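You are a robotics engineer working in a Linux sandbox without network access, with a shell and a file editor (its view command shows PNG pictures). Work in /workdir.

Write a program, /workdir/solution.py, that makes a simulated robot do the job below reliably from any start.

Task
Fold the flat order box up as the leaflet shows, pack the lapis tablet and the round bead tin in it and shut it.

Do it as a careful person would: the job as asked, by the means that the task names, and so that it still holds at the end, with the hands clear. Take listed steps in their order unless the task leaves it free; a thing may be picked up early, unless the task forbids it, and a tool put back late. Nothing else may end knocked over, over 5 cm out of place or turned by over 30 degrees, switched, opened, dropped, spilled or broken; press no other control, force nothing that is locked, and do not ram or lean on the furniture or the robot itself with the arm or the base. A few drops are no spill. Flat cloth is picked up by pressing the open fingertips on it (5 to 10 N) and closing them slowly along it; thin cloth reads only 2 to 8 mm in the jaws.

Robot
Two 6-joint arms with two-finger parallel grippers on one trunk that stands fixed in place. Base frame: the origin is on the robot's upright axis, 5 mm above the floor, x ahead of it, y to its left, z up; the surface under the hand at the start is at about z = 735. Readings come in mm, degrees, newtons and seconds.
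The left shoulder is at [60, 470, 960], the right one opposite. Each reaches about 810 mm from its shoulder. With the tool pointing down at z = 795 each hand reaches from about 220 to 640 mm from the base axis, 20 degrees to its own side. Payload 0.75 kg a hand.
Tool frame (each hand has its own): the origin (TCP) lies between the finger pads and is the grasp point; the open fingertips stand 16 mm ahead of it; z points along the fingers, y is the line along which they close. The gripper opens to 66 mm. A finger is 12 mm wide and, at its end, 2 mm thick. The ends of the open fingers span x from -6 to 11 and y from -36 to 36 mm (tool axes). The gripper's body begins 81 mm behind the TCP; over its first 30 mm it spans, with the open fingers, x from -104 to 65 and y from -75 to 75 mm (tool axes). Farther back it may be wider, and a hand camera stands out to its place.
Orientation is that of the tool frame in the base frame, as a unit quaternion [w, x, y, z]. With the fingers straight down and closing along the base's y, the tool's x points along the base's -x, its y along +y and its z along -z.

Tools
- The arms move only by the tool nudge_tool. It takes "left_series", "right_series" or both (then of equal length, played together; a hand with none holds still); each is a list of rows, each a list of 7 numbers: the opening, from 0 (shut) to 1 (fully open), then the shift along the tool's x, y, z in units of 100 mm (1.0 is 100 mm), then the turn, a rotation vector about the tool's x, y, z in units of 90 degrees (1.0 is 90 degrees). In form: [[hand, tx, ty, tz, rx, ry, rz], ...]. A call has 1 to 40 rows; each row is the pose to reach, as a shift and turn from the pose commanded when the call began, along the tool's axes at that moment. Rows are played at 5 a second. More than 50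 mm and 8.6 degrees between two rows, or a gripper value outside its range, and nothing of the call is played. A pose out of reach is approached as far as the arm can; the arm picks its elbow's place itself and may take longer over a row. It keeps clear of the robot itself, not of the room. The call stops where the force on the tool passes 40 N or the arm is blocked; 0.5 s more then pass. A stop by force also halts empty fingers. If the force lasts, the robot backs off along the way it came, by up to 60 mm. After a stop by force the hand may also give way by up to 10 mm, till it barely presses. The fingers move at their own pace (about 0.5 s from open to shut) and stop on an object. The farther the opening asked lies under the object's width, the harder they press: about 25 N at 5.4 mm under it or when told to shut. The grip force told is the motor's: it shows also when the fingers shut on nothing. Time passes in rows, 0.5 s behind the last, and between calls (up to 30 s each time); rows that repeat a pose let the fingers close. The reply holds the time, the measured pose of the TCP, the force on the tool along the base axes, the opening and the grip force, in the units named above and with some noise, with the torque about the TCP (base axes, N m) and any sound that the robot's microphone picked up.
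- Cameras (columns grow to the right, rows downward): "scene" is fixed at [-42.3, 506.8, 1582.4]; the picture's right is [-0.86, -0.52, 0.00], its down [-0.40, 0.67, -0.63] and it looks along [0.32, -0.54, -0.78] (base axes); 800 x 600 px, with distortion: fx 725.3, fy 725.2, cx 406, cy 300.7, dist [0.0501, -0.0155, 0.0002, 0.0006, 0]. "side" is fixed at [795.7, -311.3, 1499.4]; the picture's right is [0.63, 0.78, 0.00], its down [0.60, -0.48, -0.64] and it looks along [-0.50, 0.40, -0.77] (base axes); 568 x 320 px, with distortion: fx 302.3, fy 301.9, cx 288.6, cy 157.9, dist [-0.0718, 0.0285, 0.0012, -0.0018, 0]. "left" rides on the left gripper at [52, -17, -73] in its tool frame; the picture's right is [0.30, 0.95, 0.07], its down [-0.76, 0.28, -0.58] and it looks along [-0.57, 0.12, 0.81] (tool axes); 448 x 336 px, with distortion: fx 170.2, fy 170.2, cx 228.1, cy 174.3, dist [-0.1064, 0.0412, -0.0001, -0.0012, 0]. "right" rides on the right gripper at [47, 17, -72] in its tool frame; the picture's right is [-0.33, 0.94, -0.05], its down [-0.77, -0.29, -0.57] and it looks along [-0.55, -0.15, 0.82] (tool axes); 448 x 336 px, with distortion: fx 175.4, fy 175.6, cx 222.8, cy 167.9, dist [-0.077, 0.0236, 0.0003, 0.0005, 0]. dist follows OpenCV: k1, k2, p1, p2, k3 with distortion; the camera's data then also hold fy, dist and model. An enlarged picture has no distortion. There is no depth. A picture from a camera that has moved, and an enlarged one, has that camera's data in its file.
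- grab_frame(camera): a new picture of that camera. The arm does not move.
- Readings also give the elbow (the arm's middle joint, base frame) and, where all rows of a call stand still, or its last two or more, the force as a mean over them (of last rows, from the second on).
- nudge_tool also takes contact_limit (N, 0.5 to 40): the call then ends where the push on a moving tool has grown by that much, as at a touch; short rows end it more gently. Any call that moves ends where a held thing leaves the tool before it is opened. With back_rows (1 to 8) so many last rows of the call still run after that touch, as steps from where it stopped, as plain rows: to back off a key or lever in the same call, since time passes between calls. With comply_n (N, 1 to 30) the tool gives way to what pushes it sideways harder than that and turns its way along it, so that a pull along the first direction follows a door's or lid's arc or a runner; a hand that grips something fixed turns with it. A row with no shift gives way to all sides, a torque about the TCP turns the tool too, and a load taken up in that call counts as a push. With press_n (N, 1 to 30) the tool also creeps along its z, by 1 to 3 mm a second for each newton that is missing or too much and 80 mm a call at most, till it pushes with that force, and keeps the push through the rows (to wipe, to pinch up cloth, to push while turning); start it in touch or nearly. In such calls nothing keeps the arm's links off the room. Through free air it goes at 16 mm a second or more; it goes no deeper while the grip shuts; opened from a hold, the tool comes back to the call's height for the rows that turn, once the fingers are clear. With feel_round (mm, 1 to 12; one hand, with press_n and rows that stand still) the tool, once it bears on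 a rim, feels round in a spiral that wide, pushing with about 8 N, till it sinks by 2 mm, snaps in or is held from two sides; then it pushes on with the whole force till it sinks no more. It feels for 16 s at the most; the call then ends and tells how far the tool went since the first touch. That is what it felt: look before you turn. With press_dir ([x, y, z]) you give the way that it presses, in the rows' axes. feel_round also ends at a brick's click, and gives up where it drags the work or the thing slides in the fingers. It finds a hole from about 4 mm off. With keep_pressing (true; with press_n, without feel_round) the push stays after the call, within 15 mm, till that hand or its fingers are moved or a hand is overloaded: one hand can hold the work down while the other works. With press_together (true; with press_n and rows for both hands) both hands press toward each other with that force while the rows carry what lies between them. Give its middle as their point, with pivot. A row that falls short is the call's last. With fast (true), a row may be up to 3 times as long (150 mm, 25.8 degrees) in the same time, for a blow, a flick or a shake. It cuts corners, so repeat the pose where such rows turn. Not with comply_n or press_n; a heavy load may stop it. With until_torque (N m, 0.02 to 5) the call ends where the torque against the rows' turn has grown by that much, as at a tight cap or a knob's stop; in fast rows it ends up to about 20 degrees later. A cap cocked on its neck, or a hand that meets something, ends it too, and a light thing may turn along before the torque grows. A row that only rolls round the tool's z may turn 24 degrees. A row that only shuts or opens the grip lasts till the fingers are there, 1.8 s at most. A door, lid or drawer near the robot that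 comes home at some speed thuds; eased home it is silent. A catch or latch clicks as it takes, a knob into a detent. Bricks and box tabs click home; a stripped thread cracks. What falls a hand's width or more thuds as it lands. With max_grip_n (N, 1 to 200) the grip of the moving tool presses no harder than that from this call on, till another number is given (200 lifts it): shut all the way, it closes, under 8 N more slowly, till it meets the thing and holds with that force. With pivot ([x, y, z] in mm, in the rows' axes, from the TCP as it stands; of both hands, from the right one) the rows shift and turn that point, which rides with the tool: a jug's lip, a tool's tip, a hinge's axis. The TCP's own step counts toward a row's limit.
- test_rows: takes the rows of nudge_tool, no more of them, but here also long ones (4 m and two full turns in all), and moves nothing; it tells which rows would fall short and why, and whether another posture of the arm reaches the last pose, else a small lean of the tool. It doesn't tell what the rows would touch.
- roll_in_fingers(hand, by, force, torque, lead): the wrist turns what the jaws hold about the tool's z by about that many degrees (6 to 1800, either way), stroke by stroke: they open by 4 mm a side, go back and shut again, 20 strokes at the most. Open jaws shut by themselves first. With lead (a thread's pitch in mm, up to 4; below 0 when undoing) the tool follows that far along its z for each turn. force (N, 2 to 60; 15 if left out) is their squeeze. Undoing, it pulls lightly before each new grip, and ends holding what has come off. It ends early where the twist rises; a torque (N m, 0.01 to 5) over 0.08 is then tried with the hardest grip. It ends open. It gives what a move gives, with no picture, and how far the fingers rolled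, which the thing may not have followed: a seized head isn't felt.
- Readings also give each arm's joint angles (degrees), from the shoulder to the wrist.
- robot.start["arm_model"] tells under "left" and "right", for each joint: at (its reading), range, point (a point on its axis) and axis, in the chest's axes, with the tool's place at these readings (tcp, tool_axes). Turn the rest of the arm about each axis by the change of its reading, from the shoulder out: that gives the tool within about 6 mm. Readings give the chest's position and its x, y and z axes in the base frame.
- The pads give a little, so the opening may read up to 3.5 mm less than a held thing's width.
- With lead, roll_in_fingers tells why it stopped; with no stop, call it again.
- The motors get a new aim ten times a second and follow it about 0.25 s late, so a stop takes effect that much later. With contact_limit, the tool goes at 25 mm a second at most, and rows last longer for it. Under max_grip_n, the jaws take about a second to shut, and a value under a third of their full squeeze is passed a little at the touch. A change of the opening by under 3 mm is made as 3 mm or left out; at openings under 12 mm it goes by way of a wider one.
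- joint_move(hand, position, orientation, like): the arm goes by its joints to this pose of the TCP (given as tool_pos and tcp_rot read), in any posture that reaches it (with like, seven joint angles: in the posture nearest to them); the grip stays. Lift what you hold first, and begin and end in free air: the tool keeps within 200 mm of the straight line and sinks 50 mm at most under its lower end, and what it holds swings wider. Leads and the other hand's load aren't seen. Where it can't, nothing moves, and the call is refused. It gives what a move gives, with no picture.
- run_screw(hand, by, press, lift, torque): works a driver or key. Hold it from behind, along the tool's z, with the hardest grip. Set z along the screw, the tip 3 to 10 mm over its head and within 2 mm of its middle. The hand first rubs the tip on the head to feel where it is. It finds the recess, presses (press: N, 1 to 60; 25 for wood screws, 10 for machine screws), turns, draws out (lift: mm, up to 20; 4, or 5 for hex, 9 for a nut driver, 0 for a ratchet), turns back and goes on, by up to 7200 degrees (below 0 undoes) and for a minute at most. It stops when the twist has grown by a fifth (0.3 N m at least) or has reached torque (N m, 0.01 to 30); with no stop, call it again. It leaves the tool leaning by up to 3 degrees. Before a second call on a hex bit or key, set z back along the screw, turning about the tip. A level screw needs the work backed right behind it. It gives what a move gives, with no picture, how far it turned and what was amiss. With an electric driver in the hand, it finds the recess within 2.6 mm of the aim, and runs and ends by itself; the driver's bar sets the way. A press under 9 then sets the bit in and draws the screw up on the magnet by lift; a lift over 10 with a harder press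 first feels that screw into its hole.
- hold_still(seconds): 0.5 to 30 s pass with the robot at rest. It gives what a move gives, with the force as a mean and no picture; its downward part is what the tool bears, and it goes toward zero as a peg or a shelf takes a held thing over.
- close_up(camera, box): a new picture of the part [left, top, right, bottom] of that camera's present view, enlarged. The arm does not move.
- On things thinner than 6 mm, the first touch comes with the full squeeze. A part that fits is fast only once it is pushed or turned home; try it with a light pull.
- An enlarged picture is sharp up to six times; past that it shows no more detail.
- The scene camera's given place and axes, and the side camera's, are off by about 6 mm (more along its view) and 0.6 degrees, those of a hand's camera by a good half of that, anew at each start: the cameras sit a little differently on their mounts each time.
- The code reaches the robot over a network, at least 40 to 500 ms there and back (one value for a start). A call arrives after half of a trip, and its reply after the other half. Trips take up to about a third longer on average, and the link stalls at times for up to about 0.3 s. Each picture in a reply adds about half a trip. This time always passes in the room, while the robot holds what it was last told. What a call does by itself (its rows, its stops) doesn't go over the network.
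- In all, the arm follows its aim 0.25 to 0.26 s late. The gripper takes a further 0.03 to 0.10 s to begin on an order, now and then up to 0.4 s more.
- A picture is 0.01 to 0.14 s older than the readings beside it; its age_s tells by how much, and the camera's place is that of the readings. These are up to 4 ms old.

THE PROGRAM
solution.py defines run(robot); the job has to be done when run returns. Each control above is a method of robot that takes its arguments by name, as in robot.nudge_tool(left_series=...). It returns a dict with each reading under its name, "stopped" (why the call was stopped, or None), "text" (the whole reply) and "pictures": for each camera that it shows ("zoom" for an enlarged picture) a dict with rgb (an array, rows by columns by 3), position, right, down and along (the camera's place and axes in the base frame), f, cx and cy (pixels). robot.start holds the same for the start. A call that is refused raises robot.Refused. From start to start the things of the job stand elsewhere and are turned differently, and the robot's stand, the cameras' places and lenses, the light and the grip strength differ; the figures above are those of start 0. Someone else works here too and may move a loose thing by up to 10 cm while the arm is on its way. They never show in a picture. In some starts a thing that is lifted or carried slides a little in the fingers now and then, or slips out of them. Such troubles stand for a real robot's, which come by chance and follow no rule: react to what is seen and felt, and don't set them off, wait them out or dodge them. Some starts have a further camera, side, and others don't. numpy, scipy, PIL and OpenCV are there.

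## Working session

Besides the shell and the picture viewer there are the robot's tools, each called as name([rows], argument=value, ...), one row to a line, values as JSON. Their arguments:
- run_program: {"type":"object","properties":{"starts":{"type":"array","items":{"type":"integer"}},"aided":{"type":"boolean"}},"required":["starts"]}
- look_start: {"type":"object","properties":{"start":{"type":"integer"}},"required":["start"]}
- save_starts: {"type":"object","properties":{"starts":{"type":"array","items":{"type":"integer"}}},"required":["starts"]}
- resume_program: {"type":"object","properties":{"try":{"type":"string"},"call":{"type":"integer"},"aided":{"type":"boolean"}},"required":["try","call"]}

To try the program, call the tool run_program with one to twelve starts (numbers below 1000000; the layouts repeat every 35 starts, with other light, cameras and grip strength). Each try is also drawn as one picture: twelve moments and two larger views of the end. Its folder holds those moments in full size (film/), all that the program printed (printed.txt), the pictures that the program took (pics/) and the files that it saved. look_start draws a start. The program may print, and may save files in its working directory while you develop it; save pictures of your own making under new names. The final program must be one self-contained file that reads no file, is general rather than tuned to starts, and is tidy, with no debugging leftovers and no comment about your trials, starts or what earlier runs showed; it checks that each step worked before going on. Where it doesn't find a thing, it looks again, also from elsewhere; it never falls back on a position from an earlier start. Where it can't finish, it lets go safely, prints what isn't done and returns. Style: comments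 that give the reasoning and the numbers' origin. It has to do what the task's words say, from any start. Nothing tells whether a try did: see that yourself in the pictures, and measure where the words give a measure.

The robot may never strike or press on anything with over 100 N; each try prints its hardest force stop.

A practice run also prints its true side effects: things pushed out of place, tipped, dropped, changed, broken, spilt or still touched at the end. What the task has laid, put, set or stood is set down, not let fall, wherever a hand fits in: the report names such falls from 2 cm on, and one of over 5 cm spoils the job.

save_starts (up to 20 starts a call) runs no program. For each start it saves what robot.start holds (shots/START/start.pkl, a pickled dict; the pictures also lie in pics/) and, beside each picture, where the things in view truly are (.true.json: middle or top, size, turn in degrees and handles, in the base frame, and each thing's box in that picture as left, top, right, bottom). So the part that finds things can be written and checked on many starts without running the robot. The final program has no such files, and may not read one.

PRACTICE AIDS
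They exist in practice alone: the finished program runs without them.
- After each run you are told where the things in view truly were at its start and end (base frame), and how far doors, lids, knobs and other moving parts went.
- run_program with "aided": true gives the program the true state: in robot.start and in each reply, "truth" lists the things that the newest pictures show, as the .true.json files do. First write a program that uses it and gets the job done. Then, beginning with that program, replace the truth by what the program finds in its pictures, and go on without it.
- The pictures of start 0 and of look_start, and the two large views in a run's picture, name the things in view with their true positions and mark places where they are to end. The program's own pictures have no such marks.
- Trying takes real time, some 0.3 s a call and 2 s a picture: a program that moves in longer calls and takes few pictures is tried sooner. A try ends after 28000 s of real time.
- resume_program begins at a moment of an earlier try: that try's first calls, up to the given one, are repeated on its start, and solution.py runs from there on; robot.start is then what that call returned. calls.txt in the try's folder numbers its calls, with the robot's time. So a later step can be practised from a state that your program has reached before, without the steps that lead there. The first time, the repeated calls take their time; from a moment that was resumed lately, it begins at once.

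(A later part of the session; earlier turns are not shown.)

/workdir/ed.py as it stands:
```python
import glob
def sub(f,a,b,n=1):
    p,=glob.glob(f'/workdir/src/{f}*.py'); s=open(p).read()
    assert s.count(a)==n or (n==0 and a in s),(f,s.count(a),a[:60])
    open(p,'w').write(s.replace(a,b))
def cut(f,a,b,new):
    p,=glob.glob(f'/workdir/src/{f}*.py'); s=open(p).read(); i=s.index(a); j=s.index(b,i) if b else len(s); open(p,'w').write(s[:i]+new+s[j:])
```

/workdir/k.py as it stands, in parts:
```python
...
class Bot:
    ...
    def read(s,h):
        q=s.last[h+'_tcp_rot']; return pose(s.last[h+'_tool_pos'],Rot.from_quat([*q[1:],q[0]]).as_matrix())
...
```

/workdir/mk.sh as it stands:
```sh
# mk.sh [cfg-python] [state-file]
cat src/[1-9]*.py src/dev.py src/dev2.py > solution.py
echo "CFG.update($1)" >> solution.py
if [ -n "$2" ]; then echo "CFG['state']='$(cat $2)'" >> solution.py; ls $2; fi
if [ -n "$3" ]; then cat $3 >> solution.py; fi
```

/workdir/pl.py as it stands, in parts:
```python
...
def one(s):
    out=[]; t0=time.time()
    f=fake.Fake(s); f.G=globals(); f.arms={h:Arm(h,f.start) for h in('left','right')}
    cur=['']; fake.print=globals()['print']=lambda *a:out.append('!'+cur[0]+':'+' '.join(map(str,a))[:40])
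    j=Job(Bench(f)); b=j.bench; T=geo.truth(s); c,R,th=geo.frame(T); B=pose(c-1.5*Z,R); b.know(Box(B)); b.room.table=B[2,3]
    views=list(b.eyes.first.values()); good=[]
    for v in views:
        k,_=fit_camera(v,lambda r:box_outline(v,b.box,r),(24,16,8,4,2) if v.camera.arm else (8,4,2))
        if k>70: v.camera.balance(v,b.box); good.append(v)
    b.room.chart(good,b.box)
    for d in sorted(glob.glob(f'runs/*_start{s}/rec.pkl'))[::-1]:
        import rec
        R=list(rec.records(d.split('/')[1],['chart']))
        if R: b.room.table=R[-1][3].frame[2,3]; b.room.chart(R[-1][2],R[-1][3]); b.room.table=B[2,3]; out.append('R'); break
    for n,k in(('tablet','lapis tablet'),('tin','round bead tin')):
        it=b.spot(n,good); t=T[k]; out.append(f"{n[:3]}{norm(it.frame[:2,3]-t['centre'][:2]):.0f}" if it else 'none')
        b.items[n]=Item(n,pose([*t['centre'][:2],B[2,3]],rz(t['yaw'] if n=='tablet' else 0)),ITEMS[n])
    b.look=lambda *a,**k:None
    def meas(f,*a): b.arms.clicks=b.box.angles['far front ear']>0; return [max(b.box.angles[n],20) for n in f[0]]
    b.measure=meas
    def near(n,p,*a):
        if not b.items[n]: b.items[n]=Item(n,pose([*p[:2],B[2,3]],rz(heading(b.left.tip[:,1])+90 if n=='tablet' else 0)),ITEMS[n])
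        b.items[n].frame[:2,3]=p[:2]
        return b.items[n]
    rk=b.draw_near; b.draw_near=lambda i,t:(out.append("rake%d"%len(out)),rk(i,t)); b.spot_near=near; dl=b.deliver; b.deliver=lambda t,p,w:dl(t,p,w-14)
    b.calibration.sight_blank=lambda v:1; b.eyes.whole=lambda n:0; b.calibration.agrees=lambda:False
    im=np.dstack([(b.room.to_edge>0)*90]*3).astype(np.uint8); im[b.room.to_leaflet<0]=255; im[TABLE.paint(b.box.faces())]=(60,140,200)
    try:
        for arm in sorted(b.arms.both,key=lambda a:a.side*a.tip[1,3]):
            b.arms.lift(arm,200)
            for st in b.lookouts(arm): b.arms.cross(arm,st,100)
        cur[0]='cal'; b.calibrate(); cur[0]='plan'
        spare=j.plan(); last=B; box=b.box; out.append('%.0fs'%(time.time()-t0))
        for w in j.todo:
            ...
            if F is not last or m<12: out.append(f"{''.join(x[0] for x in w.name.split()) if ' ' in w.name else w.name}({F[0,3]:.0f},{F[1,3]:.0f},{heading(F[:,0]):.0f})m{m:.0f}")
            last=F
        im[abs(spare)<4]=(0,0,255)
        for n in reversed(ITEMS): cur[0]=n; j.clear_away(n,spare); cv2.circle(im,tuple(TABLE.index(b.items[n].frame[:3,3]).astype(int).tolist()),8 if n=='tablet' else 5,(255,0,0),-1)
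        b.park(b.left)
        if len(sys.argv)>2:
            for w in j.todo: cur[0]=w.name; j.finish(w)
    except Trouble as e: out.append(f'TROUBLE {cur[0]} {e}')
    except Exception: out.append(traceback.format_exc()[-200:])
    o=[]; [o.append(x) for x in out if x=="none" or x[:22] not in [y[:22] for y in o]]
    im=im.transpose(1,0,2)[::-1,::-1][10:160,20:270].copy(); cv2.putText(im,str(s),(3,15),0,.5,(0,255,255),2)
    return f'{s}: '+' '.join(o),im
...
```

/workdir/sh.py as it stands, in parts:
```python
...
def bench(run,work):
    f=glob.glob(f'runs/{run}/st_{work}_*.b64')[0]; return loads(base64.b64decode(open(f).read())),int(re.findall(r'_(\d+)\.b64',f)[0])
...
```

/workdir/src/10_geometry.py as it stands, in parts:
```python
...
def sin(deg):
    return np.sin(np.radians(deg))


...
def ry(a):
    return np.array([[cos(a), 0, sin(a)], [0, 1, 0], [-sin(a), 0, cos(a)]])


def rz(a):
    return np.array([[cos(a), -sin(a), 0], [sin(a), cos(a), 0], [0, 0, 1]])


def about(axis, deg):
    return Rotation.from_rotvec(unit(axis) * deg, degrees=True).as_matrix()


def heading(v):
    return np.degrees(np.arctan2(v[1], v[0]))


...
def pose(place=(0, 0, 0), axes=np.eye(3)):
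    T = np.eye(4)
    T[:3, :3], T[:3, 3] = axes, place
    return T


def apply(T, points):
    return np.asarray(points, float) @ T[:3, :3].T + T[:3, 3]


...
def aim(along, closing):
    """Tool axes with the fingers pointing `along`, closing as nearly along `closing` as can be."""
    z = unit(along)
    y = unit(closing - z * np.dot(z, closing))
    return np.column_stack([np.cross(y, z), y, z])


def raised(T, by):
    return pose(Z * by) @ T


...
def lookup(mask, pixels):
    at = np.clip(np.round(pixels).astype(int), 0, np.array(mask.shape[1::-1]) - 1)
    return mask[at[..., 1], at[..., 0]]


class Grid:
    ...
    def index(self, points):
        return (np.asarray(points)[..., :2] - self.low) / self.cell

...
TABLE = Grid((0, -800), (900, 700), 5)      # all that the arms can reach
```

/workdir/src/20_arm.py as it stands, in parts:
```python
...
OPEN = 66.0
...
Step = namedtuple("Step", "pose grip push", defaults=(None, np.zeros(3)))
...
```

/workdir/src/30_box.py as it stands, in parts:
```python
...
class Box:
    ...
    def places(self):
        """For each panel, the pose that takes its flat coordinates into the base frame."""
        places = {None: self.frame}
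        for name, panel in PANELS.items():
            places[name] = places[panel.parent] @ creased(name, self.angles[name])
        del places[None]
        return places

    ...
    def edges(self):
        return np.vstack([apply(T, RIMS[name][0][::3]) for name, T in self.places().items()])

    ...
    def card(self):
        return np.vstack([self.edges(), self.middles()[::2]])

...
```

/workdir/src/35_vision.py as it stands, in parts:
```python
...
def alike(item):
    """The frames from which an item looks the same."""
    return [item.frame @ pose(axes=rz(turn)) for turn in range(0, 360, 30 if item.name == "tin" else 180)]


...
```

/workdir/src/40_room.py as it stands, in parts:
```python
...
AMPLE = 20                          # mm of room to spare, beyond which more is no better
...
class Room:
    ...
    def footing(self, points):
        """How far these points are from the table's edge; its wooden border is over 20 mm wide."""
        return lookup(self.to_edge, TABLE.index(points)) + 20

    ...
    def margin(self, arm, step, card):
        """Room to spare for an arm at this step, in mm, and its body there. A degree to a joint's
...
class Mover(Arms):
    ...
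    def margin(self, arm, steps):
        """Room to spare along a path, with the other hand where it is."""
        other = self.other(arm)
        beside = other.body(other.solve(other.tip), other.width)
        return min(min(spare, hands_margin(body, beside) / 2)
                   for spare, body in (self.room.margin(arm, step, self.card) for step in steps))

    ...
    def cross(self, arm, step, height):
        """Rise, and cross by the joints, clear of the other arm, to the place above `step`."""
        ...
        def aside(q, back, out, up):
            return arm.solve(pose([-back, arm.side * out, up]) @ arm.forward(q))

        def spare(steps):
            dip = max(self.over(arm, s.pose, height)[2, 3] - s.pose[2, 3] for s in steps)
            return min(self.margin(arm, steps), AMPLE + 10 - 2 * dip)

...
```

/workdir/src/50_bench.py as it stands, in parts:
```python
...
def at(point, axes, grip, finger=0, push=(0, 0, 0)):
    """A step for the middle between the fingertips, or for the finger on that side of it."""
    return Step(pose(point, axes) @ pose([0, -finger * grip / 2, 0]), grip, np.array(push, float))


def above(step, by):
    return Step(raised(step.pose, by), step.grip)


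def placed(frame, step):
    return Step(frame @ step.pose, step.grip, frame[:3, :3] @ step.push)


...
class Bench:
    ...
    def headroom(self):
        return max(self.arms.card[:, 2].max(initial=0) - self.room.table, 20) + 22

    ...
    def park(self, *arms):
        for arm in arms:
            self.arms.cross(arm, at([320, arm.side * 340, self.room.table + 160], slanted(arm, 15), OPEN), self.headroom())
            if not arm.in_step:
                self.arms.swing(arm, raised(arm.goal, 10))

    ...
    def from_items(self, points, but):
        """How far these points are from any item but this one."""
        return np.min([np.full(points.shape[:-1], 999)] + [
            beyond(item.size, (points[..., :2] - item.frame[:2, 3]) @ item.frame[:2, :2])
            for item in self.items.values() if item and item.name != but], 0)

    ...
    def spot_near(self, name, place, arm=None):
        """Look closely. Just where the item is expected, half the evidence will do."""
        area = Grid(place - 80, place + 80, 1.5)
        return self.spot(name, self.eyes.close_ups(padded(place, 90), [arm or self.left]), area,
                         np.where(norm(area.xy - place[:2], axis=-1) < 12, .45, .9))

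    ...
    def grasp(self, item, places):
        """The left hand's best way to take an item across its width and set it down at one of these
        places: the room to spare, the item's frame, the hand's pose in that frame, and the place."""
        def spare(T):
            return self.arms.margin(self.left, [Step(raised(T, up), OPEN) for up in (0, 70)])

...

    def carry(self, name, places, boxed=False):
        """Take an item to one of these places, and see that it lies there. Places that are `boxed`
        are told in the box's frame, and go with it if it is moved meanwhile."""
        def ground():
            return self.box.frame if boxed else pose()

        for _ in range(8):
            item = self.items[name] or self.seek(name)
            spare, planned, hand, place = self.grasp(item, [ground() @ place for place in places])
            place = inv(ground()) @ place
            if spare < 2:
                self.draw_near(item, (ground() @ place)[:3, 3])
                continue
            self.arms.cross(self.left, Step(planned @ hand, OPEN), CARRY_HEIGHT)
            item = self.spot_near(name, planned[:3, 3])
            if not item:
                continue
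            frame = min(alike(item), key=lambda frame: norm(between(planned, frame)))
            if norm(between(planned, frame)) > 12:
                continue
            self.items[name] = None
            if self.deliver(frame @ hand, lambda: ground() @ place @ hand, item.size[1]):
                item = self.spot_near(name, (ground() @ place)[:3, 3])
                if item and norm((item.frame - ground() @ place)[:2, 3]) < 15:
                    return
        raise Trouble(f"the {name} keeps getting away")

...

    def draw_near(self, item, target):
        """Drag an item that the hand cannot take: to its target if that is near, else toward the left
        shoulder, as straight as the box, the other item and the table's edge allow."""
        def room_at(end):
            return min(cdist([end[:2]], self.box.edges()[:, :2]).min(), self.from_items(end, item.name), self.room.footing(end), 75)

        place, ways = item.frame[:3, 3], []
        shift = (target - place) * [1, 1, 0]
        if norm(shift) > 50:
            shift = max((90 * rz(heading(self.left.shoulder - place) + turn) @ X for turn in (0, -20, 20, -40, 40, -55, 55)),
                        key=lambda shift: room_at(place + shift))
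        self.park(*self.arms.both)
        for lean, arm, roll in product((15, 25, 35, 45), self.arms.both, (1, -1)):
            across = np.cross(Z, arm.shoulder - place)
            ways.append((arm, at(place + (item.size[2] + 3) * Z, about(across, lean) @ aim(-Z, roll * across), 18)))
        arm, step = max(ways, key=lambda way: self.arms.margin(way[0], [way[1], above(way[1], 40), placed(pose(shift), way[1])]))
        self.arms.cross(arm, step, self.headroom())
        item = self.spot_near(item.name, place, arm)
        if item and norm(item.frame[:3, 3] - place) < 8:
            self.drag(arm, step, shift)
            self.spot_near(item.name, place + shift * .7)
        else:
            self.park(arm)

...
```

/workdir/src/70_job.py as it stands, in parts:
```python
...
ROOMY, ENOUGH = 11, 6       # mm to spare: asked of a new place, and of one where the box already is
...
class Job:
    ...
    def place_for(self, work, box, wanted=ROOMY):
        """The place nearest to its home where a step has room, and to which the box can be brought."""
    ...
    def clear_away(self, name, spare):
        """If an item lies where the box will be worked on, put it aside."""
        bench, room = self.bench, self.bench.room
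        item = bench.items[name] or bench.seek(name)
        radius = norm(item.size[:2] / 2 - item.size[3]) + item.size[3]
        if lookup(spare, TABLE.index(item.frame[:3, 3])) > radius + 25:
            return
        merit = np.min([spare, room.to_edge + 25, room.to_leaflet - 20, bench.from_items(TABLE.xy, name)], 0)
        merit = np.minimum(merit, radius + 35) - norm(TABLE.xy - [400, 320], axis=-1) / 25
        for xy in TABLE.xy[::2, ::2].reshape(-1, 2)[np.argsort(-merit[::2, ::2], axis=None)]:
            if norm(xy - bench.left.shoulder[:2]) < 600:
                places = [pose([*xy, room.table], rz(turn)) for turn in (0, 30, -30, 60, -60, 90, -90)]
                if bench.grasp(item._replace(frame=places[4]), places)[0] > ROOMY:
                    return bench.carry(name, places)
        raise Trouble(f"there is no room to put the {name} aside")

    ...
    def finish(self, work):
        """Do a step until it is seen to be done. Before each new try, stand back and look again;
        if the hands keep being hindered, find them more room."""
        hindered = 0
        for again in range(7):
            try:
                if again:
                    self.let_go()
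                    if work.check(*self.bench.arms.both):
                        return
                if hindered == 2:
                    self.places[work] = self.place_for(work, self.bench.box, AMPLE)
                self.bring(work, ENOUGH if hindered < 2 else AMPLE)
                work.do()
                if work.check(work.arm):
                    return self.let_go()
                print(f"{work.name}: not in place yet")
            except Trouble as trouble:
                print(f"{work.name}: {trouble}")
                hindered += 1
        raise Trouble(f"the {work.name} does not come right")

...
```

```bash
cd /workdir && export OMP_NUM_THREADS=1 OPENBLAS_NUM_THREADS=1 && sed -i 's/v.camera.balance(v,b.box)/v.camera.balance([v],b.box)/' pl.py && ls shots | tr '\n' ' '; time python3 pl.py "range(20)" 1 | cut -c1-230
```

```text
0 1 10 105 106 107 108 109 11 110 111 112 113 114 115 116 117 118 119 12 120 121 122 123 124 13 14 140 141 142 143 144 145 146 147 148 149 15 150 151 152 153 154 155 156 157 158 159 16 17 18 19 2 3 4 5 6 7 70 71 72 73 74 75 76 77 78 79 8 80 81 82 83 84 85 86 87 88 89 9 0: R tab3 tin1 8s fs(316,20,-21)m10 ns(385,50,0)m11 fbe(385,10,0)m18 ffe(370,10,10)m14 fw(355,10,0)m20 fw(390,112,-10)m12 nw(390,112,0)m14 packing(357,102,16)m12 tring>", line 1407, in seek
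  File "<string>", line 1392, in spot
  File "<string>", line 906, in find_item
  File "<string>", line 889, in bare
AttributeError: 'int' object has no attribute 'pixels'

1: R tab1 tin0 12s fs(406,-118,-18)m13 ns(415,10,0)m13 fw(415,10,0)m12 fw(405,112,0)m20 packing(372,82,16)m19 tring>", line 1407, in seek
  File "<string>", line 1392, in spot
  File "<string>", line 906, in find_item
  File "<string>", line 889, in bare
AttributeError: 'int' object has no attribute 'pixels'

2: R tab1 tin2 5s fs(394,-46,2)m11 ns(415,10,0)m13 fw(405,112,0)m20 packing(372,82,16)m19 tring>", line 1407, in seek
  File "<string>", line 1392, in spot
  File "<string>", line 906, in find_item
  File "<string>", line 889, in bare
AttributeError: 'int' object has no attribute 'pixels'

3: R tab4 tin4 11s fs(393,-121,-34)m10 ns(415,10,0)m15 fw(405,112,0)m20 packing(372,82,16)m20 tring>", line 1407, in seek
  File "<string>", line 1392, in spot
  File "<string>", line 906, in find_item
  File "<string>", line 889, in bare
AttributeError: 'int' object has no attribute 'pixels'

4: tab1 tin1 4s ns(415,10,0)m14 fw(405,112,0)m20 packing(372,82,16)m20 tring>", line 1407, in seek
  File "<string>", line 1392, in spot
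  File "<string>", line 906, in find_item
  File "<string>", line 889, in bare
AttributeError: 'int' object has no attribute 'pixels'

5: R tab4 tin4 12s fs(336,-149,1)m11 ns(415,10,0)m14 fw(405,112,0)m20 packing(372,82,16)m20 tring>", line 1407, in seek
  File "<string>", line 1392, in spot
  File "<string>", line 906, in find_item
  File "<string>", line 889, in bare
AttributeError: 'int' object has no attribute 'pixels'

6: tab2 tin0 8s fs(402,-122,-19)m11 ns(430,10,0)m14 fw(415,10,0)m11 fw(405,112,0)m19 nw(420,112,0)m13 packing(372,82,16)m18 tring>", line 1407, in seek
  File "<string>", line 1392, in spot
  File "<string>", line 906, in find_item
  File "<string>", line 889, in bare
AttributeError: 'int' object has no attribute 'pixels'

7: R tab1 tin0 4s ns(415,10,0)m13 fw(415,10,0)m11 fw(405,112,0)m19 packing(372,82,16)m18 tring>", line 1407, in seek
  File "<string>", line 1392, in spot
  File "<string>", line 906, in find_item
  File "<string>", line 889, in bare
AttributeError: 'int' object has no attribute 'pixels'

8: R tab1 tin0 19s fs(290,4,-4)m12 ns(400,10,-30)m10 nbe(415,10,-30)m15 fbe(370,10,-20)m12 fw(355,50,-10)m14 fw(375,112,-20)m15 nw(375,152,0)m13 packing(342,102,6)m12 tring>", line 1407, in seek
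  File "<string>", line 1392, in spot
  File "<string>", line 906, in find_item
  File "<string>", line 889, in bare
AttributeError: 'int' object has no attribute 'pixels'

9: R tab6 tin8 4s fs(327,-29,15)m15 ns(415,10,0)m15 fw(405,112,0)m20 packing(372,82,16)m20 tring>", line 1407, in seek
  File "<string>", line 1392, in spot
  File "<string>", line 906, in find_item
  File "<string>", line 889, in bare
AttributeError: 'int' object has no attribute 'pixels'

10: tab2 tin1 4s ns(415,10,0)m13 fw(405,112,0)m20 packing(372,82,16)m19 tring>", line 1407, in seek
  File "<string>", line 1392, in spot
  File "<string>", line 906, in find_item
  File "<string>", line 889, in bare
AttributeError: 'int' object has no attribute 'pixels'

11: R tab4 tin6 6s fs(441,-106,-7)m10 ns(415,10,0)m13 fw(405,112,0)m20 packing(372,82,16)m19 tring>", line 1407, in seek
  File "<string>", line 1392, in spot
  File "<string>", line 906, in find_item
  File "<string>", line 889, in bare
AttributeError: 'int' object has no attribute 'pixels'

12: R tab1 tin3 4s ns(415,10,0)m14 fw(405,112,0)m20 packing(372,82,16)m20 tring>", line 1407, in seek
  File "<string>", line 1392, in spot
  File "<string>", line 906, in find_item
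  File "<string>", line 889, in bare
AttributeError: 'int' object has no attribute 'pixels'

13: R tab1 tin3 4s ns(415,10,0)m13 fw(400,10,0)m16 fw(390,112,0)m11 packing(372,82,16)m18 tring>", line 1407, in seek
  File "<string>", line 1392, in spot
  File "<string>", line 906, in find_item
  File "<string>", line 889, in bare
AttributeError: 'int' object has no attribute 'pixels'

14: R tab1 tin2 4s fs(383,-135,21)m11 ns(430,10,10)m12 fbe(415,10,0)m20 fw(405,112,0)m20 nw(405,112,10)m18 packing(372,82,16)m20 tring>", line 1407, in seek
  File "<string>", line 1392, in spot
  File "<string>", line 906, in find_item
  File "<string>", line 889, in bare
AttributeError: 'int' object has no attribute 'pixels'

15: R tab1 tin2 7s fs(381,-136,16)m11 ns(415,10,0)m14 fw(405,112,0)m20 packing(372,82,16)m20 tring>", line 1407, in seek
  File "<string>", line 1392, in spot
  File "<string>", line 906, in find_item
  File "<string>", line 889, in bare
AttributeError: 'int' object has no attribute 'pixels'

16: tab2 tin2 4s ns(415,10,0)m12 fw(405,112,0)m20 nw(420,112,0)m13 packing(372,82,16)m20 tring>", line 1407, in seek
  File "<string>", line 1392, in spot
  File "<string>", line 906, in find_item
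  File "<string>", line 889, in bare
AttributeError: 'int' object has no attribute 'pixels'

17: R tab2 tin1 6s fs(311,-165,29)m10 ns(415,10,0)m14 fw(405,112,0)m20 packing(372,82,16)m20 tring>", line 1407, in seek
  File "<string>", line 1392, in spot
  File "<string>", line 906, in find_item
  File "<string>", line 889, in bare
AttributeError: 'int' object has no attribute 'pixels'

18: tab1 tin1 4s ns(415,10,0)m14 fw(405,112,0)m20 packing(372,82,16)m20 tring>", line 1407, in seek
  File "<string>", line 1392, in spot
  File "<string>", line 906, in find_item
  File "<string>", line 889, in bare
AttributeError: 'int' object has no attribute 'pixels'

19: R tab2 tin5 5s fs(375,-126,3)m10 ns(415,10,0)m13 fw(415,10,0)m10 fw(405,112,0)m18 packing(372,82,16)m17 tring>", line 1407, in seek
  File "<string>", line 1392, in spot
  File "<string>", line 906, in find_item
  File "<string>", line 889, in bare
AttributeError: 'int' object has no attribute 'pixels'

real	1m22.709s
user	2m37.492s
sys	0m1.381s
```

save_starts(starts=[20,21,22,23,24,25,26,27,28,29])

```text
shots/20: start.pkl, pics/000_scene.true.json, pics/000_right.true.json, pics/000_left.true.json, pics/000_side.true.json
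shots/21: start.pkl, pics/000_scene.true.json, pics/000_right.true.json, pics/000_left.true.json, pics/000_side.true.json
shots/22: start.pkl, pics/000_scene.true.json, pics/000_right.true.json, pics/000_left.true.json, pics/000_side.true.json
shots/23: start.pkl, pics/000_scene.true.json, pics/000_right.true.json, pics/000_left.true.json, pics/000_side.true.json
shots/24: start.pkl, pics/000_scene.true.json, pics/000_right.true.json, pics/000_left.true.json, pics/000_side.true.json
shots/25: start.pkl, pics/000_scene.true.json, pics/000_right.true.json, pics/000_left.true.json, pics/000_side.true.json
shots/26: start.pkl, pics/000_scene.true.json, pics/000_right.true.json, pics/000_left.true.json, pics/000_side.true.json
shots/27: start.pkl, pics/000_scene.true.json, pics/000_right.true.json, pics/000_left.true.json, pics/000_side.true.json
shots/28: start.pkl, pics/000_scene.true.json, pics/000_right.true.json, pics/000_left.true.json, pics/000_side.true.json
shots/29: start.pkl, pics/000_scene.true.json, pics/000_right.true.json, pics/000_left.true.json, pics/000_side.true.json
```

```bash
cd /workdir && export OMP_NUM_THREADS=1 OPENBLAS_NUM_THREADS=1 && python3 - <<'P'
s=open('pl.py').read()
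s=s.replace("dl=b.deliver; b.deliver=lambda t,p,w:dl(t,p,w-14)","gr=b.grip; b.grip=lambda a,o:gr(a,o+13 if sys._getframe(1).f_code.co_name=='deliver' and o<45 else o)")
s=s.replace("traceback.format_exc()[-200:]","traceback.format_exc()[-90:].replace('\\n',' ')")
open('pl.py','w').write(s)
P
python3 pl.py "[0,8,*range(20,30)]" 1 | cut -c1-260; bash mk.sh "fix=0"; python3 dry.py 7 | tail -2 | cut -c1-300
```

```text
0: R tab3 tin1 7s fs(316,20,-21)m10 ns(385,50,0)m11 fbe(385,10,0)m18 ffe(370,10,10)m14 fw(355,10,0)m20 fw(390,112,-10)m12 nw(390,112,0)m14 packing(357,102,16)m12
8: R tab1 tin0 20s fs(290,4,-4)m12 ns(400,10,-30)m10 nbe(415,10,-30)m15 fbe(370,10,-20)m12 fw(355,50,-10)m14 fw(375,112,-20)m15 nw(375,152,0)m13 packing(342,102,6)m12
20: tab2 tin3 8s fs(343,-144,9)m10 ns(415,10,0)m13 fw(415,10,0)m10 fw(405,112,0)m18 packing(372,82,16)m18
21: tab2 tin3 4s fs(411,-121,11)m11 ns(415,10,0)m14 fw(405,112,0)m20 packing(372,82,16)m20 rake7 !packing:packing: the right arm cannot reach [46. rake9 e enough dimensions (has 0, gufunc core with signature (n?,k),(k,m?)->(n?,m?) requires 1) 
22: tab2 tin8 4s fs(328,-49,18)m13 ns(415,10,0)m13 fw(415,10,0)m10 fw(405,112,0)m18 packing(372,82,16)m17
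23: tab3 tin0 4s fs(401,-142,-17)m8 ns(415,10,0)m14 fw(405,112,0)m20 packing(372,82,16)m20
24: tab3 tin2 5s fs(369,-147,4)m11 ns(415,10,0)m14 fw(400,10,0)m19 fw(390,112,0)m11 packing(372,82,16)m20
25: tab3 tin3 5s fs(416,-126,4)m10 ns(415,10,0)m14 fw(405,112,0)m20 packing(372,82,16)m20
26: tab2 tin2 12s fs(349,-135,-36)m11 ns(415,10,0)m13 fw(415,10,0)m11 fw(405,112,0)m19 packing(372,82,16)m18
27: tab0 tin0 5s fs(388,-92,9)m13 ns(415,10,0)m13 fw(415,10,0)m10 fw(405,112,0)m18 packing(372,82,16)m17 rake8
28: tab1 tin3 8s fs(284,-176,-40)m10 ns(415,10,0)m14 bw(420,72,-10)m12 fw(420,72,-10)m12 nw(450,92,-10)m10 packing(417,62,16)m10 lid(417,62,16)m12 rake10 !near wing:hands 6 [array([-37., -77., -88.]), arra !near wing:hands 4 [array([-37., -77., -88.]), arra !n
29: tab0 tin3 8s fs(361,-160,-12)m10 ns(415,10,0)m14 fw(405,112,0)m20 packing(372,82,16)m20
pictures 240
40 survey: True2f0f23234101100102  | 105 Ls: m86  | 147 Rs: to[413 10]-0 m88  | 175 Rb: m90  | 202 Lb: m93  | 229 Rf: m80  | 256 Lf: m90  | 306 F:  | 334 Bk: m32,0  | 374 Lw: to[403 111]-0 m58  | 401 Rw: m58  | 428 Fl: m90  | 501 packing: to[370 82]16  | 552 Lid: m88,88  | end 0 s cpu 55 | 
```

```bash
cd /workdir && export OMP_NUM_THREADS=1 OPENBLAS_NUM_THREADS=1 && sed -e "s/traceback.format_exc()\[-90:\].replace('\\\\n',' ')/traceback.format_exc()[-900:]/" -e "s/' '.join(map(str,a))\[:40\]/' '.join(map(str,a))[:140]/" -e 's/out.append("rake%d"%len(out))/out.append(f"rake{i.frame[:2,3]}")/' pl.py > pl2.py; python3 - <<'P'
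s=open('/workdir/pl2.py').read()
s=s.replace("    b.calibration.sight_blank=","    dg=b.drag; b.drag=lambda a,st,sh:(out.append(f'drag {a.name} {st.pose[:3,3]} {sh} m{[round(b.arms.margin(a,[x])) for x in (st,above(st,40),above(st,80),placed(pose(sh),st))]}'),dg(a,st,sh))\n    b.calibration.sight_blank=")
open('/workdir/pl2.py','w').write(s)
P
python3 pl2.py "[21,27,28]" 1 | cut -c1-1200
```

```text
21: tab2 tin3 5s fs(411,-121,11)m11 ns(415,10,0)m14 fw(405,112,0)m20 packing(372,82,16)m20 drag left [374. -21. 752.] [-20.  52.   0.] m[20, 20, 20, 20] rake[609. -50.] drag right [609. -50. 768.] [-40.  81.   0.] m[9, 17, 20, -8] !packing:packing: the right arm cannot reach [46. 69. 34. -7. 43. 12.] Traceback (most recent call last):
  File "/workdir/pl2.py", line 49, in one
    for w in j.todo: cur[0]=w.name; j.finish(w)
                                    ~~~~~~~~^^^
  File "<string>", line 2127, in finish
  File "<string>", line 2095, in bring
  File "<string>", line 78, in between
ValueError: matmul: Input operand 1 does not have enough dimensions (has 0, gufunc core with signature (n?,k),(k,m?)->(n?,m?) requires 1)

27: tab0 tin0 5s fs(388,-92,9)m13 ns(415,10,0)m13 fw(415,10,0)m10 fw(405,112,0)m18 packing(372,82,16)m17 rake[545.  80.] drag left [545.  80. 752.] [-17.  88.   0.] m[20, 20, 20, 20] drag right [ 411. -121.  736.] [-22. -29.   0.] m[20, 20, 20, 20]
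28: tab1 tin3 7s fs(284,-176,-40)m10 ns(415,10,0)m14 bw(420,72,-10)m12 fw(420,72,-10)m12 nw(450,92,-10)m10 packing(417,62,16)m10 lid(417,62,16)m12 rake[467. -78.] drag right [467. -78. 766.] [-54.  72.   0.] m[20, 20, 20, 20] drag right [ 331. -140.  750.] [ 0. 75.  0.] m[20, 20, 20, 20] !near wing:hands 6 [array([-37., -77., -88.]), array([-25., -60., -59.])] !near wing:hands 4 [array([-37., -77., -88.]), array([-25., -53., -59.])] !near wing:hands 5 [array([-37., -77., -88.]), array([-23., -51., -51.])] rake[500. 240.] drag left [500. 240. 766.] [-80. -41.   0.] m[20, 20, 20, 20]
```

```bash
cd /workdir && export OMP_NUM_THREADS=1 OPENBLAS_NUM_THREADS=1 && cat > e.py <<'P'
from ed import *
sub('70','self.places[work] = self.place_for(work, self.bench.box, AMPLE)','self.places[work] = self.place_for(work, self.bench.box, AMPLE).frame')
sub('70','''        """If an item lies where the box will be worked on, put it aside."""''','''        """If an item lies where the box will be worked on, or out of the packing hand's reach, put it aside."""''')
sub('70','''        if lookup(spare, TABLE.index(item.frame[:3, 3])) > radius + 25:''','''        if lookup(spare, TABLE.index(item.frame[:3, 3])) > radius + 25 and bench.grasp(item, alike(item))[0] > ENOUGH:''')
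cut('50','''        def spare(T):
            return self.arms.margin(self.left''','''    def carry(self''','''        def spare(frame):
            tips = apply(frame, [OPEN / 2 * Y, -OPEN / 2 * Y])
            return min(self.arms.margin(self.left, [Step(raised(frame @ hand, up), OPEN) for up in (0, 70)]),
                       self.from_items(tips, item.name).min(), cdist(tips[:, :2], walls).min(initial=99) - 6)

        ways, walls = [], self.arms.card[self.arms.card[:, 2] > self.room.table + 8, :2]
        for lean in (0, 12, -12, 25, -25):      # more would catch on the box's walls
            hand = pose(Z * (3 + 5 * sin(abs(lean))), ry(lean) @ aim(-Z, Y))
            frame, place = max(alike(item), key=spare), max(places, key=spare)
            ways.append((min(spare(frame), spare(place)), frame, hand, place))
        return max(ways, key=lambda way: way[0])

''')
cut('50','''    def draw_near(self, item, target):''','''        self.arms.cross(arm, step, self.headroom())
        item = self.spot_near(item.name''','''    def draw_near(self, item, target):
        """Drag an item that the hand cannot take: to its target if that is near, else toward the left
        shoulder, as straight as the box, the other item and the table's edge allow."""
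        def merit(way):
            arm, step, shift = way
            end = place + shift
            around = min(cdist([end[:2]], self.box.edges()[:, :2]).min(), self.from_items(end, item.name), self.room.footing(end))
            return min(around / 4, self.arms.margin(arm, [step, above(step, 40), placed(pose(shift), step)]))

        self.park(*self.arms.both)
        place, ways = item.frame[:3, 3], []
        shifts = [90 * rz(heading(self.left.shoulder - place) + turn) @ X for turn in (0, -25, 25, -50, 50)]
        if norm(target - place) < 50:
            shifts = [(target - place) * [1, 1, 0]]
        for shift, lean, arm, roll in product(shifts, (15, 25, 35, 45), self.arms.both, (1, -1)):
            across = np.cross(Z, arm.shoulder - place)
            ways.append((arm, at(place + (item.size[2] + 3) * Z, about(across, lean) @ aim(-Z, roll * across), 18), shift))
        arm, step, shift = max(ways, key=merit)
''')
P
python3 e.py; python3 pl2.py "[21,27,28]" 1 | cut -c1-900;  python3 pl.py "[*range(0,21),22,23,24,25,26,29]" 1 | sed -E 's/^([0-9]+):.*packing\([^ ]*/\1:/' | tr '\n' ' '
```

```text
21: tab2 tin3 5s fs(411,-121,11)m11 ns(415,10,0)m14 fw(405,112,0)m20 packing(372,82,16)m20 rake[609. -50.] drag right [609. -50. 768.] [-65.  62.   0.] m[9, 17, 20, 13] rake[563.  -7.] drag right [563.  -7. 768.] [-65.  62.   0.] m[13, 20, 20, 12] drag left [374. -21. 752.] [-20.  52.   0.] m[20, 20, 20, 20]
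27: tab0 tin0 5s fs(388,-92,9)m13 ns(415,10,0)m13 fw(415,10,0)m10 fw(405,112,0)m18 packing(372,82,16)m17 rake[545.  80.] drag left [545.  80. 752.] [-2. 90.  0.] m[20, 20, 20, 20] drag right [ 411. -121.  736.] [-22. -29.   0.] m[20, 20, 20, 20]
28: tab1 tin3 7s fs(284,-176,-40)m10 ns(415,10,0)m14 bw(420,72,-10)m12 fw(420,72,-10)m12 nw(450,92,-10)m10 packing(417,62,16)m10 lid(417,62,16)m12 rake[467. -78.] drag right [467. -78. 766.] [-18.  88.   0.] m[20, 20, 20, 20] drag right [ 331. -140.  750.] [ 0. 75.  0.] m[20, 20, 20, 20] !near wing:hands 6 [array([-37., -77., -88.]), array([-25., -60., -59.])] !near wing:hands 4 [array([-37., -77., -88.]), array([-25., -53., -59.])] !near wing:hands 5 [array([-37., -77., -88.]), array([-23., -51., -51.])]
0: 1: rake9 2: 3: 4: 5: 6: 7: 8: 9: 10: 11: rake8 rake9 12: 13: 14: 15: 16: 17: rake8 18: 19: 20: 22: 23: 24: 25: 26: 29: 
```

```bash
cd /workdir && export OMP_NUM_THREADS=1 OPENBLAS_NUM_THREADS=1; bash mk.sh "fix=0"; python3 dry.py 21 | tail -2 | cut -c1-500
```

```text
pictures 283
40 survey: True0f1f51111101010112  | 119 -: rake rake  | 155 Ls: to[394 -141]11 m87  | 196 Rs: to[414 10]-0 m90  | 223 Rb: m99  | 250 Lb: m100  | 277 Rf: m90  | 304 Lf: m80  | 353 F:  | 381 Bk FAILED: m8,35  | back wall: not in place yet | 389 Bk FAILED:  | 414 Bk: m32,0  | 454 Lw: to[406 111]-0 m58  | 482 Rw: m56  | 510 Fl: m90  | 583 packing: to[373 82]16  | 633 Lid: m88,88  | end 0 s cpu 71 | 
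```

run_program(starts=[21,22,25,28], aided=true)

```text
start 21: the program ran to its end; ended at 1154 s after 744 calls; force stops 0; side effects: none; picture: runs/083_start21/film.png
truly, at the start (base frame, mm): flat order box middle [426.0, -161.0, 749.0], turned -169.0 degrees; lapis tablet middle [359.0, 92.0, 756.0], turned 180.0 degrees; flat order box inside top [426.0, -163.0, 751.0], turned -169.0 degrees; round bead tin middle [609.0, -50.0, 757.0], turned -17.0 degrees; flat order box right back ear middle [341.0, -279.0, 749.0], turned to 0.0 degrees (shut 90.0, open 0.0); flat order box right side middle [322.0, -181.0, 749.0], turned to -0.0 degrees (shut 90.0, open 0.0); flat order box back wall middle [445.0, -260.0, 749.0], turned to -0.0 degrees (shut 90.0, open 0.0); flat order box right lid wing middle [369.0, -375.0, 749.0], turned to 0.0 degrees (shut 90.0, open 0.0); flat order box inner wall middle [397.0, -9.0, 749.0], turned to 0.0 degrees (shut 90.0, open 0.0); flat order box right front ear middle [303.0, -80.0, 749.0], turned to -0.0 degrees (shut 90.0, open 0.0); flat order box lid middle [462.0, -354.0, 749.0], turned to 0.0 degrees (shut 90.0, open 0.0); flat order box wall top middle [402.0, -35.0, 749.0], turned to -0.0 degrees (shut 90.0, open 0.0); flat order box front wall middle [407.0, -62.0, 749.0], turned to -0.0 degrees (shut 90.0, open 0.0); flat order box left back ear middle [548.0, -240.0, 749.0], turned to 0.0 degrees (shut 90.0, open 0.0); flat order box left side middle [530.0, -142.0, 749.0], turned to -0.0 degrees (shut 90.0, open 0.0); flat order box left front ear middle [511.0, -41.0, 749.0], turned to -0.0 degrees (shut 90.0, open 0.0)
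truly, at the end (base frame, mm): flat order box middle [376.0, 81.0, 749.0], turned -173.0 degrees; lapis tablet middle [349.0, 72.0, 759.0], turned 100.0 degrees; flat order box inside top [376.0, 80.0, 751.0], turned -173.0 degrees; round bead tin middle [408.0, 81.0, 760.0], turned -127.0 degrees; flat order box wall top middle [367.0, 154.0, 797.0], turned to 90.4 degrees (shut 90.0, open 0.0); flat order box front wall middle [366.0, 158.0, 773.0], turned to 89.4 degrees (shut 90.0, open 0.0); flat order box inner wall middle [367.0, 151.0, 773.0], turned to 88.8 degrees (shut 90.0, open 0.0); flat order box lid flap middle [368.0, 147.0, 772.0], turned to 88.8 degrees (shut 90.0, open 0.0); flat order box lid middle [377.0, 77.0, 794.0], turned to 91.6 degrees (shut 90.0, open 0.0); flat order box right lid wing middle [299.0, 69.0, 776.0], turned to 87.8 degrees (shut 90.0, open 0.0); flat order box right side middle [295.0, 71.0, 773.0], turned to 89.7 degrees (shut 90.0, open 0.0); flat order box left lid wing middle [454.0, 89.0, 776.0], turned to 87.8 degrees (shut 90.0, open 0.0); flat order box left side middle [457.0, 92.0, 773.0], turned to 89.5 degrees (shut 90.0, open 0.0); flat order box right back ear middle [331.0, 5.0, 773.0], turned to 97.4 degrees (shut 90.0, open 0.0); flat order box back wall middle [386.0, 6.0, 773.0], turned to 90.7 degrees (shut 90.0, open 0.0); flat order box left back ear middle [440.0, 17.0, 773.0], turned to 93.5 degrees (shut 90.0, open 0.0)
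truly, parts that move: flat order box right back ear turns from 90 (shut) to 0 (open) degrees: 0 at the start, -12 to 172 on the way, 97.4 at the end; flat order box right side turns from 90 (shut) to 0 (open) degrees: -0 at the start, -0 to 140.3 on the way, 89.7 at the end; flat order box back wall turns from 90 (shut) to 0 (open) degrees: -0 at the start, -1.1 to 90.7 on the way, 90.7 at the end; flat order box right lid wing turns from 90 (shut) to 0 (open) degrees: 0 at the start, 0 to 97.5 on the way, 87.8 at the end; flat order box inner wall turns from 90 (shut) to 0 (open) degrees: 0 at the start, 0 to 110.1 on the way, 88.8 at the end; flat order box right front ear turns from 90 (shut) to 0 (open) degrees: -0 at the start, -12.1 to 165.5 on the way, 89.6 at the end; flat order box lid turns from 90 (shut) to 0 (open) degrees: 0 at the start, -3.2 to 91.6 on the way, 91.6 at the end; flat order box wall top turns from 90 (shut) to 0 (open) degrees: -0 at the start, -0.1 to 97.7 on the way, 90.4 at the end

start 22: the program ran to its end; ended at 1035 s after 752 calls; force stops 0; side effects: none; picture: runs/083_start22/film.png
truly, at the start (base frame, mm): flat order box middle [358.0, -9.0, 732.0], turned -162.0 degrees; lapis tablet middle [365.0, 224.0, 739.0], turned 65.0 degrees; flat order box inside top [358.0, -11.0, 733.0], turned -162.0 degrees; round bead tin middle [536.0, 193.0, 740.0], turned 164.0 degrees; flat order box right side middle [257.0, -42.0, 732.0], turned to -0.0 degrees (shut 90.0, open 0.0); flat order box right back ear middle [289.0, -137.0, 732.0], turned to 0.0 degrees (shut 90.0, open 0.0); flat order box back wall middle [389.0, -105.0, 732.0], turned to -0.0 degrees (shut 90.0, open 0.0); flat order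 box right front ear middle [225.0, 55.0, 732.0], turned to -0.0 degrees (shut 90.0, open 0.0); flat order box front wall middle [326.0, 86.0, 732.0], turned to -0.0 degrees (shut 90.0, open 0.0); flat order box left front ear middle [426.0, 121.0, 732.0], turned to -0.0 degrees (shut 90.0, open 0.0); flat order box right lid wing middle [329.0, -228.0, 732.0], turned to 0.0 degrees (shut 90.0, open 0.0); flat order box wall top middle [318.0, 112.0, 732.0], turned to -0.0 degrees (shut 90.0, open 0.0); flat order box lid middle [419.0, -196.0, 732.0], turned to 0.0 degrees (shut 90.0, open 0.0); flat order box left side middle [458.0, 24.0, 732.0], turned to -0.0 degrees (shut 90.0, open 0.0); flat order box inner wall middle [309.0, 138.0, 732.0], turned to 0.0 degrees (shut 90.0, open 0.0); flat order box left back ear middle [489.0, -72.0, 732.0], turned to 0.0 degrees (shut 90.0, open 0.0)
truly, at the end (base frame, mm): flat order box middle [372.0, 83.0, 732.0], turned -169.0 degrees; lapis tablet middle [345.0, 73.0, 742.0], turned -79.0 degrees; flat order box inside top [372.0, 81.0, 733.0], turned -169.0 degrees; round bead tin middle [410.0, 86.0, 743.0], turned 83.0 degrees; flat order box wall top middle [358.0, 155.0, 780.0], turned to 92.3 degrees (shut 90.0, open 0.0); flat order box front wall middle [357.0, 158.0, 756.0], turned to 89.4 degrees (shut 90.0, open 0.0); flat order box inner wall middle [359.0, 151.0, 756.0], turned to 86.8 degrees (shut 90.0, open 0.0); flat order box left front ear middle [409.0, 165.0, 756.0], turned to 89.6 degrees (shut 90.0, open 0.0); flat order box right front ear middle [306.0, 145.0, 756.0], turned to 89.6 degrees (shut 90.0, open 0.0); flat order box lid flap middle [359.0, 148.0, 754.0], turned to 88.1 degrees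 (shut 90.0, open 0.0); flat order box lid middle [373.0, 79.0, 777.0], turned to 92.1 degrees (shut 90.0, open 0.0); flat order box left side middle [452.0, 99.0, 756.0], turned to 89.6 degrees (shut 90.0, open 0.0); flat order box left lid wing middle [449.0, 96.0, 758.0], turned to 87.8 degrees (shut 90.0, open 0.0); flat order box right lid wing middle [296.0, 66.0, 758.0], turned to 87.8 degrees (shut 90.0, open 0.0); flat order box right side middle [292.0, 67.0, 756.0], turned to 89.6 degrees (shut 90.0, open 0.0); flat order box right back ear middle [332.0, 3.0, 756.0], turned to 94.2 degrees (shut 90.0, open 0.0)
truly, parts that move: flat order box right side turns from 90 (shut) to 0 (open) degrees: -0 at the start, -0 to 137.7 on the way, 89.6 at the end; flat order box right back ear turns from 90 (shut) to 0 (open) degrees: 0 at the start, -6.5 to 172 on the way, 94.2 at the end; flat order box back wall turns from 90 (shut) to 0 (open) degrees: -0 at the start, -1 to 90.7 on the way, 90.5 at the end; flat order box right front ear turns from 90 (shut) to 0 (open) degrees: -0 at the start, -6.6 to 163.9 on the way, 89.6 at the end; flat order box front wall turns from 90 (shut) to 0 (open) degrees: -0 at the start, -0 to 90.6 on the way, 89.4 at the end; flat order box left front ear turns from 90 (shut) to 0 (open) degrees: -0 at the start, -0.5 to 166.6 on the way, 89.6 at the end; flat order box right lid wing turns from 90 (shut) to 0 (open) degrees: 0 at the start, 0 to 103.3 on the way, 87.8 at the end; flat order box wall top turns from 90 (shut) to 0 (open) degrees: -0 at the start, -0 to 97.4 on the way, 92.3 at the end

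start 25: the program ran to its end; ended at 1301 s after 791 calls; force stops 0; side effects: none; picture: runs/083_start25/film.png
truly, at the start (base frame, mm): flat order box middle [416.0, -186.0, 747.0], turned -176.0 degrees; lapis tablet middle [444.0, 88.0, 753.0], turned 42.0 degrees; flat order box inside top [416.0, -188.0, 748.0], turned -176.0 degrees; round bead tin middle [317.0, 10.0, 755.0], turned -66.0 degrees; flat order box back wall middle [423.0, -287.0, 747.0], turned to -0.0 degrees (shut 90.0, open 0.0); flat order box lid middle [430.0, -382.0, 747.0], turned to 0.0 degrees (shut 90.0, open 0.0); flat order box left back ear middle [528.0, -279.0, 747.0], turned to 0.0 degrees (shut 90.0, open 0.0); flat order box left lid wing middle [525.0, -378.0, 747.0], turned to 0.0 degrees (shut 90.0, open 0.0); flat order box right lid wing middle [335.0, -392.0, 747.0], turned to 0.0 degrees (shut 90.0, open 0.0); flat order box right back ear middle [318.0, -294.0, 747.0], turned to 0.0 degrees (shut 90.0, open 0.0); flat order box inner wall middle [405.0, -32.0, 747.0], turned to 0.0 degrees (shut 90.0, open 0.0); flat order box lid flap middle [437.0, -473.0, 747.0], turned to 0.0 degrees (shut 90.0, open 0.0); flat order box wall top middle [406.0, -59.0, 747.0], turned to -0.0 degrees (shut 90.0, open 0.0); flat order box left side middle [521.0, -179.0, 747.0], turned to -0.0 degrees (shut 90.0, open 0.0); flat order box right side middle [310.0, -194.0, 747.0], turned to -0.0 degrees (shut 90.0, open 0.0); flat order box right front ear middle [303.0, -92.0, 747.0], turned to -0.0 degrees (shut 90.0, open 0.0)
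truly, at the end (base frame, mm): flat order box middle [355.0, 73.0, 747.0], turned -173.0 degrees; lapis tablet middle [324.0, 67.0, 756.0], turned 98.0 degrees; flat order box wall top middle [345.0, 146.0, 795.0], turned to 93.6 degrees (shut 90.0, open 0.0); flat order box front wall middle [344.0, 149.0, 771.0], turned to 89.4 degrees (shut 90.0, open 0.0); flat order box inner wall middle [345.0, 142.0, 771.0], turned to 85.6 degrees (shut 90.0, open 0.0); flat order box lid flap middle [346.0, 139.0, 769.0], turned to 88.3 degrees (shut 90.0, open 0.0); flat order box lid middle [355.0, 69.0, 791.0], turned to 92.0 degrees (shut 90.0, open 0.0); flat order box left lid wing middle [432.0, 81.0, 773.0], turned to 87.8 degrees (shut 90.0, open 0.0); flat order box left side middle [435.0, 84.0, 771.0], turned to 89.6 degrees (shut 90.0, open 0.0); flat order box right lid wing middle [278.0, 61.0, 773.0], turned to 87.8 degrees (shut 90.0, open 0.0); flat order box right side middle [274.0, 63.0, 771.0], turned to 89.8 degrees (shut 90.0, open 0.0); flat order box right back ear middle [309.0, -3.0, 771.0], turned to 98.6 degrees (shut 90.0, open 0.0); flat order box left back ear middle [418.0, 10.0, 771.0], turned to 94.2 degrees (shut 90.0, open 0.0); flat order box back wall middle [364.0, -3.0, 771.0], turned to 90.7 degrees (shut 90.0, open 0.0); order box leaflet middle [730.0, -313.0, 878.0], turned -85.0 degrees
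truly, parts that move: flat order box back wall turns from 90 (shut) to 0 (open) degrees: -0 at the start, -1.4 to 90.7 on the way, 90.7 at the end; flat order box lid turns from 90 (shut) to 0 (open) degrees: 0 at the start, -3.1 to 92 on the way, 92 at the end; flat order box left back ear turns from 90 (shut) to 0 (open) degrees: 0 at the start, -2.3 to 169.3 on the way, 94.2 at the end; flat order box left lid wing turns from 90 (shut) to 0 (open) degrees: 0 at the start, 0 to 107.3 on the way, 87.8 at the end; flat order box right lid wing turns from 90 (shut) to 0 (open) degrees: 0 at the start, 0 to 104.3 on the way, 87.8 at the end; flat order box right back ear turns from 90 (shut) to 0 (open) degrees: 0 at the start, -9 to 172 on the way, 98.6 at the end; flat order box inner wall turns from 90 (shut) to 0 (open) degrees: 0 at the start, 0 to 108 on the way, 85.6 at the end; flat order box lid flap turns from 90 (shut) to 0 (open) degrees: 0 at the start, 0 to 149.3 on the way, 88.3 at the end

start 28: the program ran to its end; ended at 229 s after 130 calls; force stops 0; side effects: order slab on the floor; picture: runs/083_start28/film.png
truly, at the start (base frame, mm): flat order box middle [284.0, -236.0, 748.0], turned 140.0 degrees; lapis tablet middle [467.0, -78.0, 755.0], turned -8.0 degrees; flat order box inside top [283.0, -238.0, 749.0], turned 140.0 degrees; round bead tin middle [394.0, 7.0, 755.0], turned 79.0 degrees; order box leaflet middle [462.0, -532.0, 879.0], turned -130.0 degrees; flat order box left side middle [366.0, -303.0, 748.0], turned to -0.0 degrees (shut 90.0, open 0.0); flat order box left back ear middle [302.0, -381.0, 748.0], turned to 0.0 degrees (shut 90.0, open 0.0); flat order box left front ear middle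 [431.0, -224.0, 748.0], turned to -0.0 degrees (shut 90.0, open 0.0); flat order box back wall middle [220.0, -314.0, 748.0], turned to -0.0 degrees (shut 90.0, open 0.0); flat order box left lid wing middle [231.0, -451.0, 748.0], turned to 0.0 degrees (shut 90.0, open 0.0); flat order box front wall middle [348.0, -158.0, 748.0], turned to -0.0 degrees (shut 90.0, open 0.0); flat order box wall top middle [366.0, -137.0, 748.0], turned to -0.0 degrees (shut 90.0, open 0.0); flat order box lid middle [159.0, -388.0, 748.0], turned to 0.0 degrees (shut 90.0, open 0.0); flat order box inner wall middle [383.0, -117.0, 748.0], turned to 0.0 degrees (shut 90.0, open 0.0); flat order box right side middle [203.0, -169.0, 748.0], turned to -0.0 degrees (shut 90.0, open 0.0); flat order box right front ear middle [268.0, -90.0, 748.0], turned to -0.0 degrees (shut 90.0, open 0.0)
truly, at the end (base frame, mm): flat order box middle [284.0, -236.0, 748.0], turned 140.0 degrees; lapis tablet middle [455.0, 386.0, 15.0], turned 158.0 degrees; flat order box inside top [283.0, -238.0, 749.0], turned 140.0 degrees; round bead tin middle [518.0, 225.0, 755.0], turned 21.0 degrees; flat order box left back ear middle [302.0, -381.0, 748.0], turned to 0.0 degrees (shut 90.0, open 0.0); flat order box left side middle [366.0, -303.0, 748.0], turned to -0.0 degrees (shut 90.0, open 0.0); flat order box back wall middle [220.0, -314.0, 748.0], turned to -0.0 degrees (shut 90.0, open 0.0); flat order box left lid wing middle [231.0, -451.0, 748.0], turned to 0.0 degrees (shut 90.0, open 0.0); flat order box left front ear middle [431.0, -224.0, 748.0], turned to -0.0 degrees (shut 90.0, open 0.0); flat order box lid middle [159.0, -388.0, 748.0], turned to 0.0 degrees (shut 90.0, open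 0.0); flat order box front wall middle [348.0, -158.0, 748.0], turned to -0.0 degrees (shut 90.0, open 0.0); order box leaflet middle [462.0, -532.0, 879.0], turned -130.0 degrees; flat order box right back ear middle [139.0, -246.0, 748.0], turned to 0.0 degrees (shut 90.0, open 0.0); flat order box right side middle [203.0, -169.0, 748.0], turned to -0.0 degrees (shut 90.0, open 0.0); flat order box wall top middle [366.0, -137.0, 748.0], turned to -0.0 degrees (shut 90.0, open 0.0); flat order box inner wall middle [383.0, -117.0, 748.0], turned to 0.0 degrees (shut 90.0, open 0.0)
truly, parts that move: flat order box left side turns from 90 (shut) to 0 (open) degrees: -0 at the start, -0 to -0 on the way, -0 at the end; flat order box left back ear turns from 90 (shut) to 0 (open) degrees: 0 at the start, 0 to 0 on the way, 0 at the end; flat order box left front ear turns from 90 (shut) to 0 (open) degrees: -0 at the start, -0 to -0 on the way, -0 at the end; flat order box back wall turns from 90 (shut) to 0 (open) degrees: -0 at the start, -0 to -0 on the way, -0 at the end; flat order box left lid wing turns from 90 (shut) to 0 (open) degrees: 0 at the start, 0 to 0 on the way, 0 at the end; flat order box front wall turns from 90 (shut) to 0 (open) degrees: -0 at the start, -0 to -0 on the way, -0 at the end; flat order box wall top turns from 90 (shut) to 0 (open) degrees: -0 at the start, -0 to -0 on the way, -0 at the end; flat order box lid turns from 90 (shut) to 0 (open) degrees: 0 at the start, 0 to 0 on the way, 0 at the end
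```

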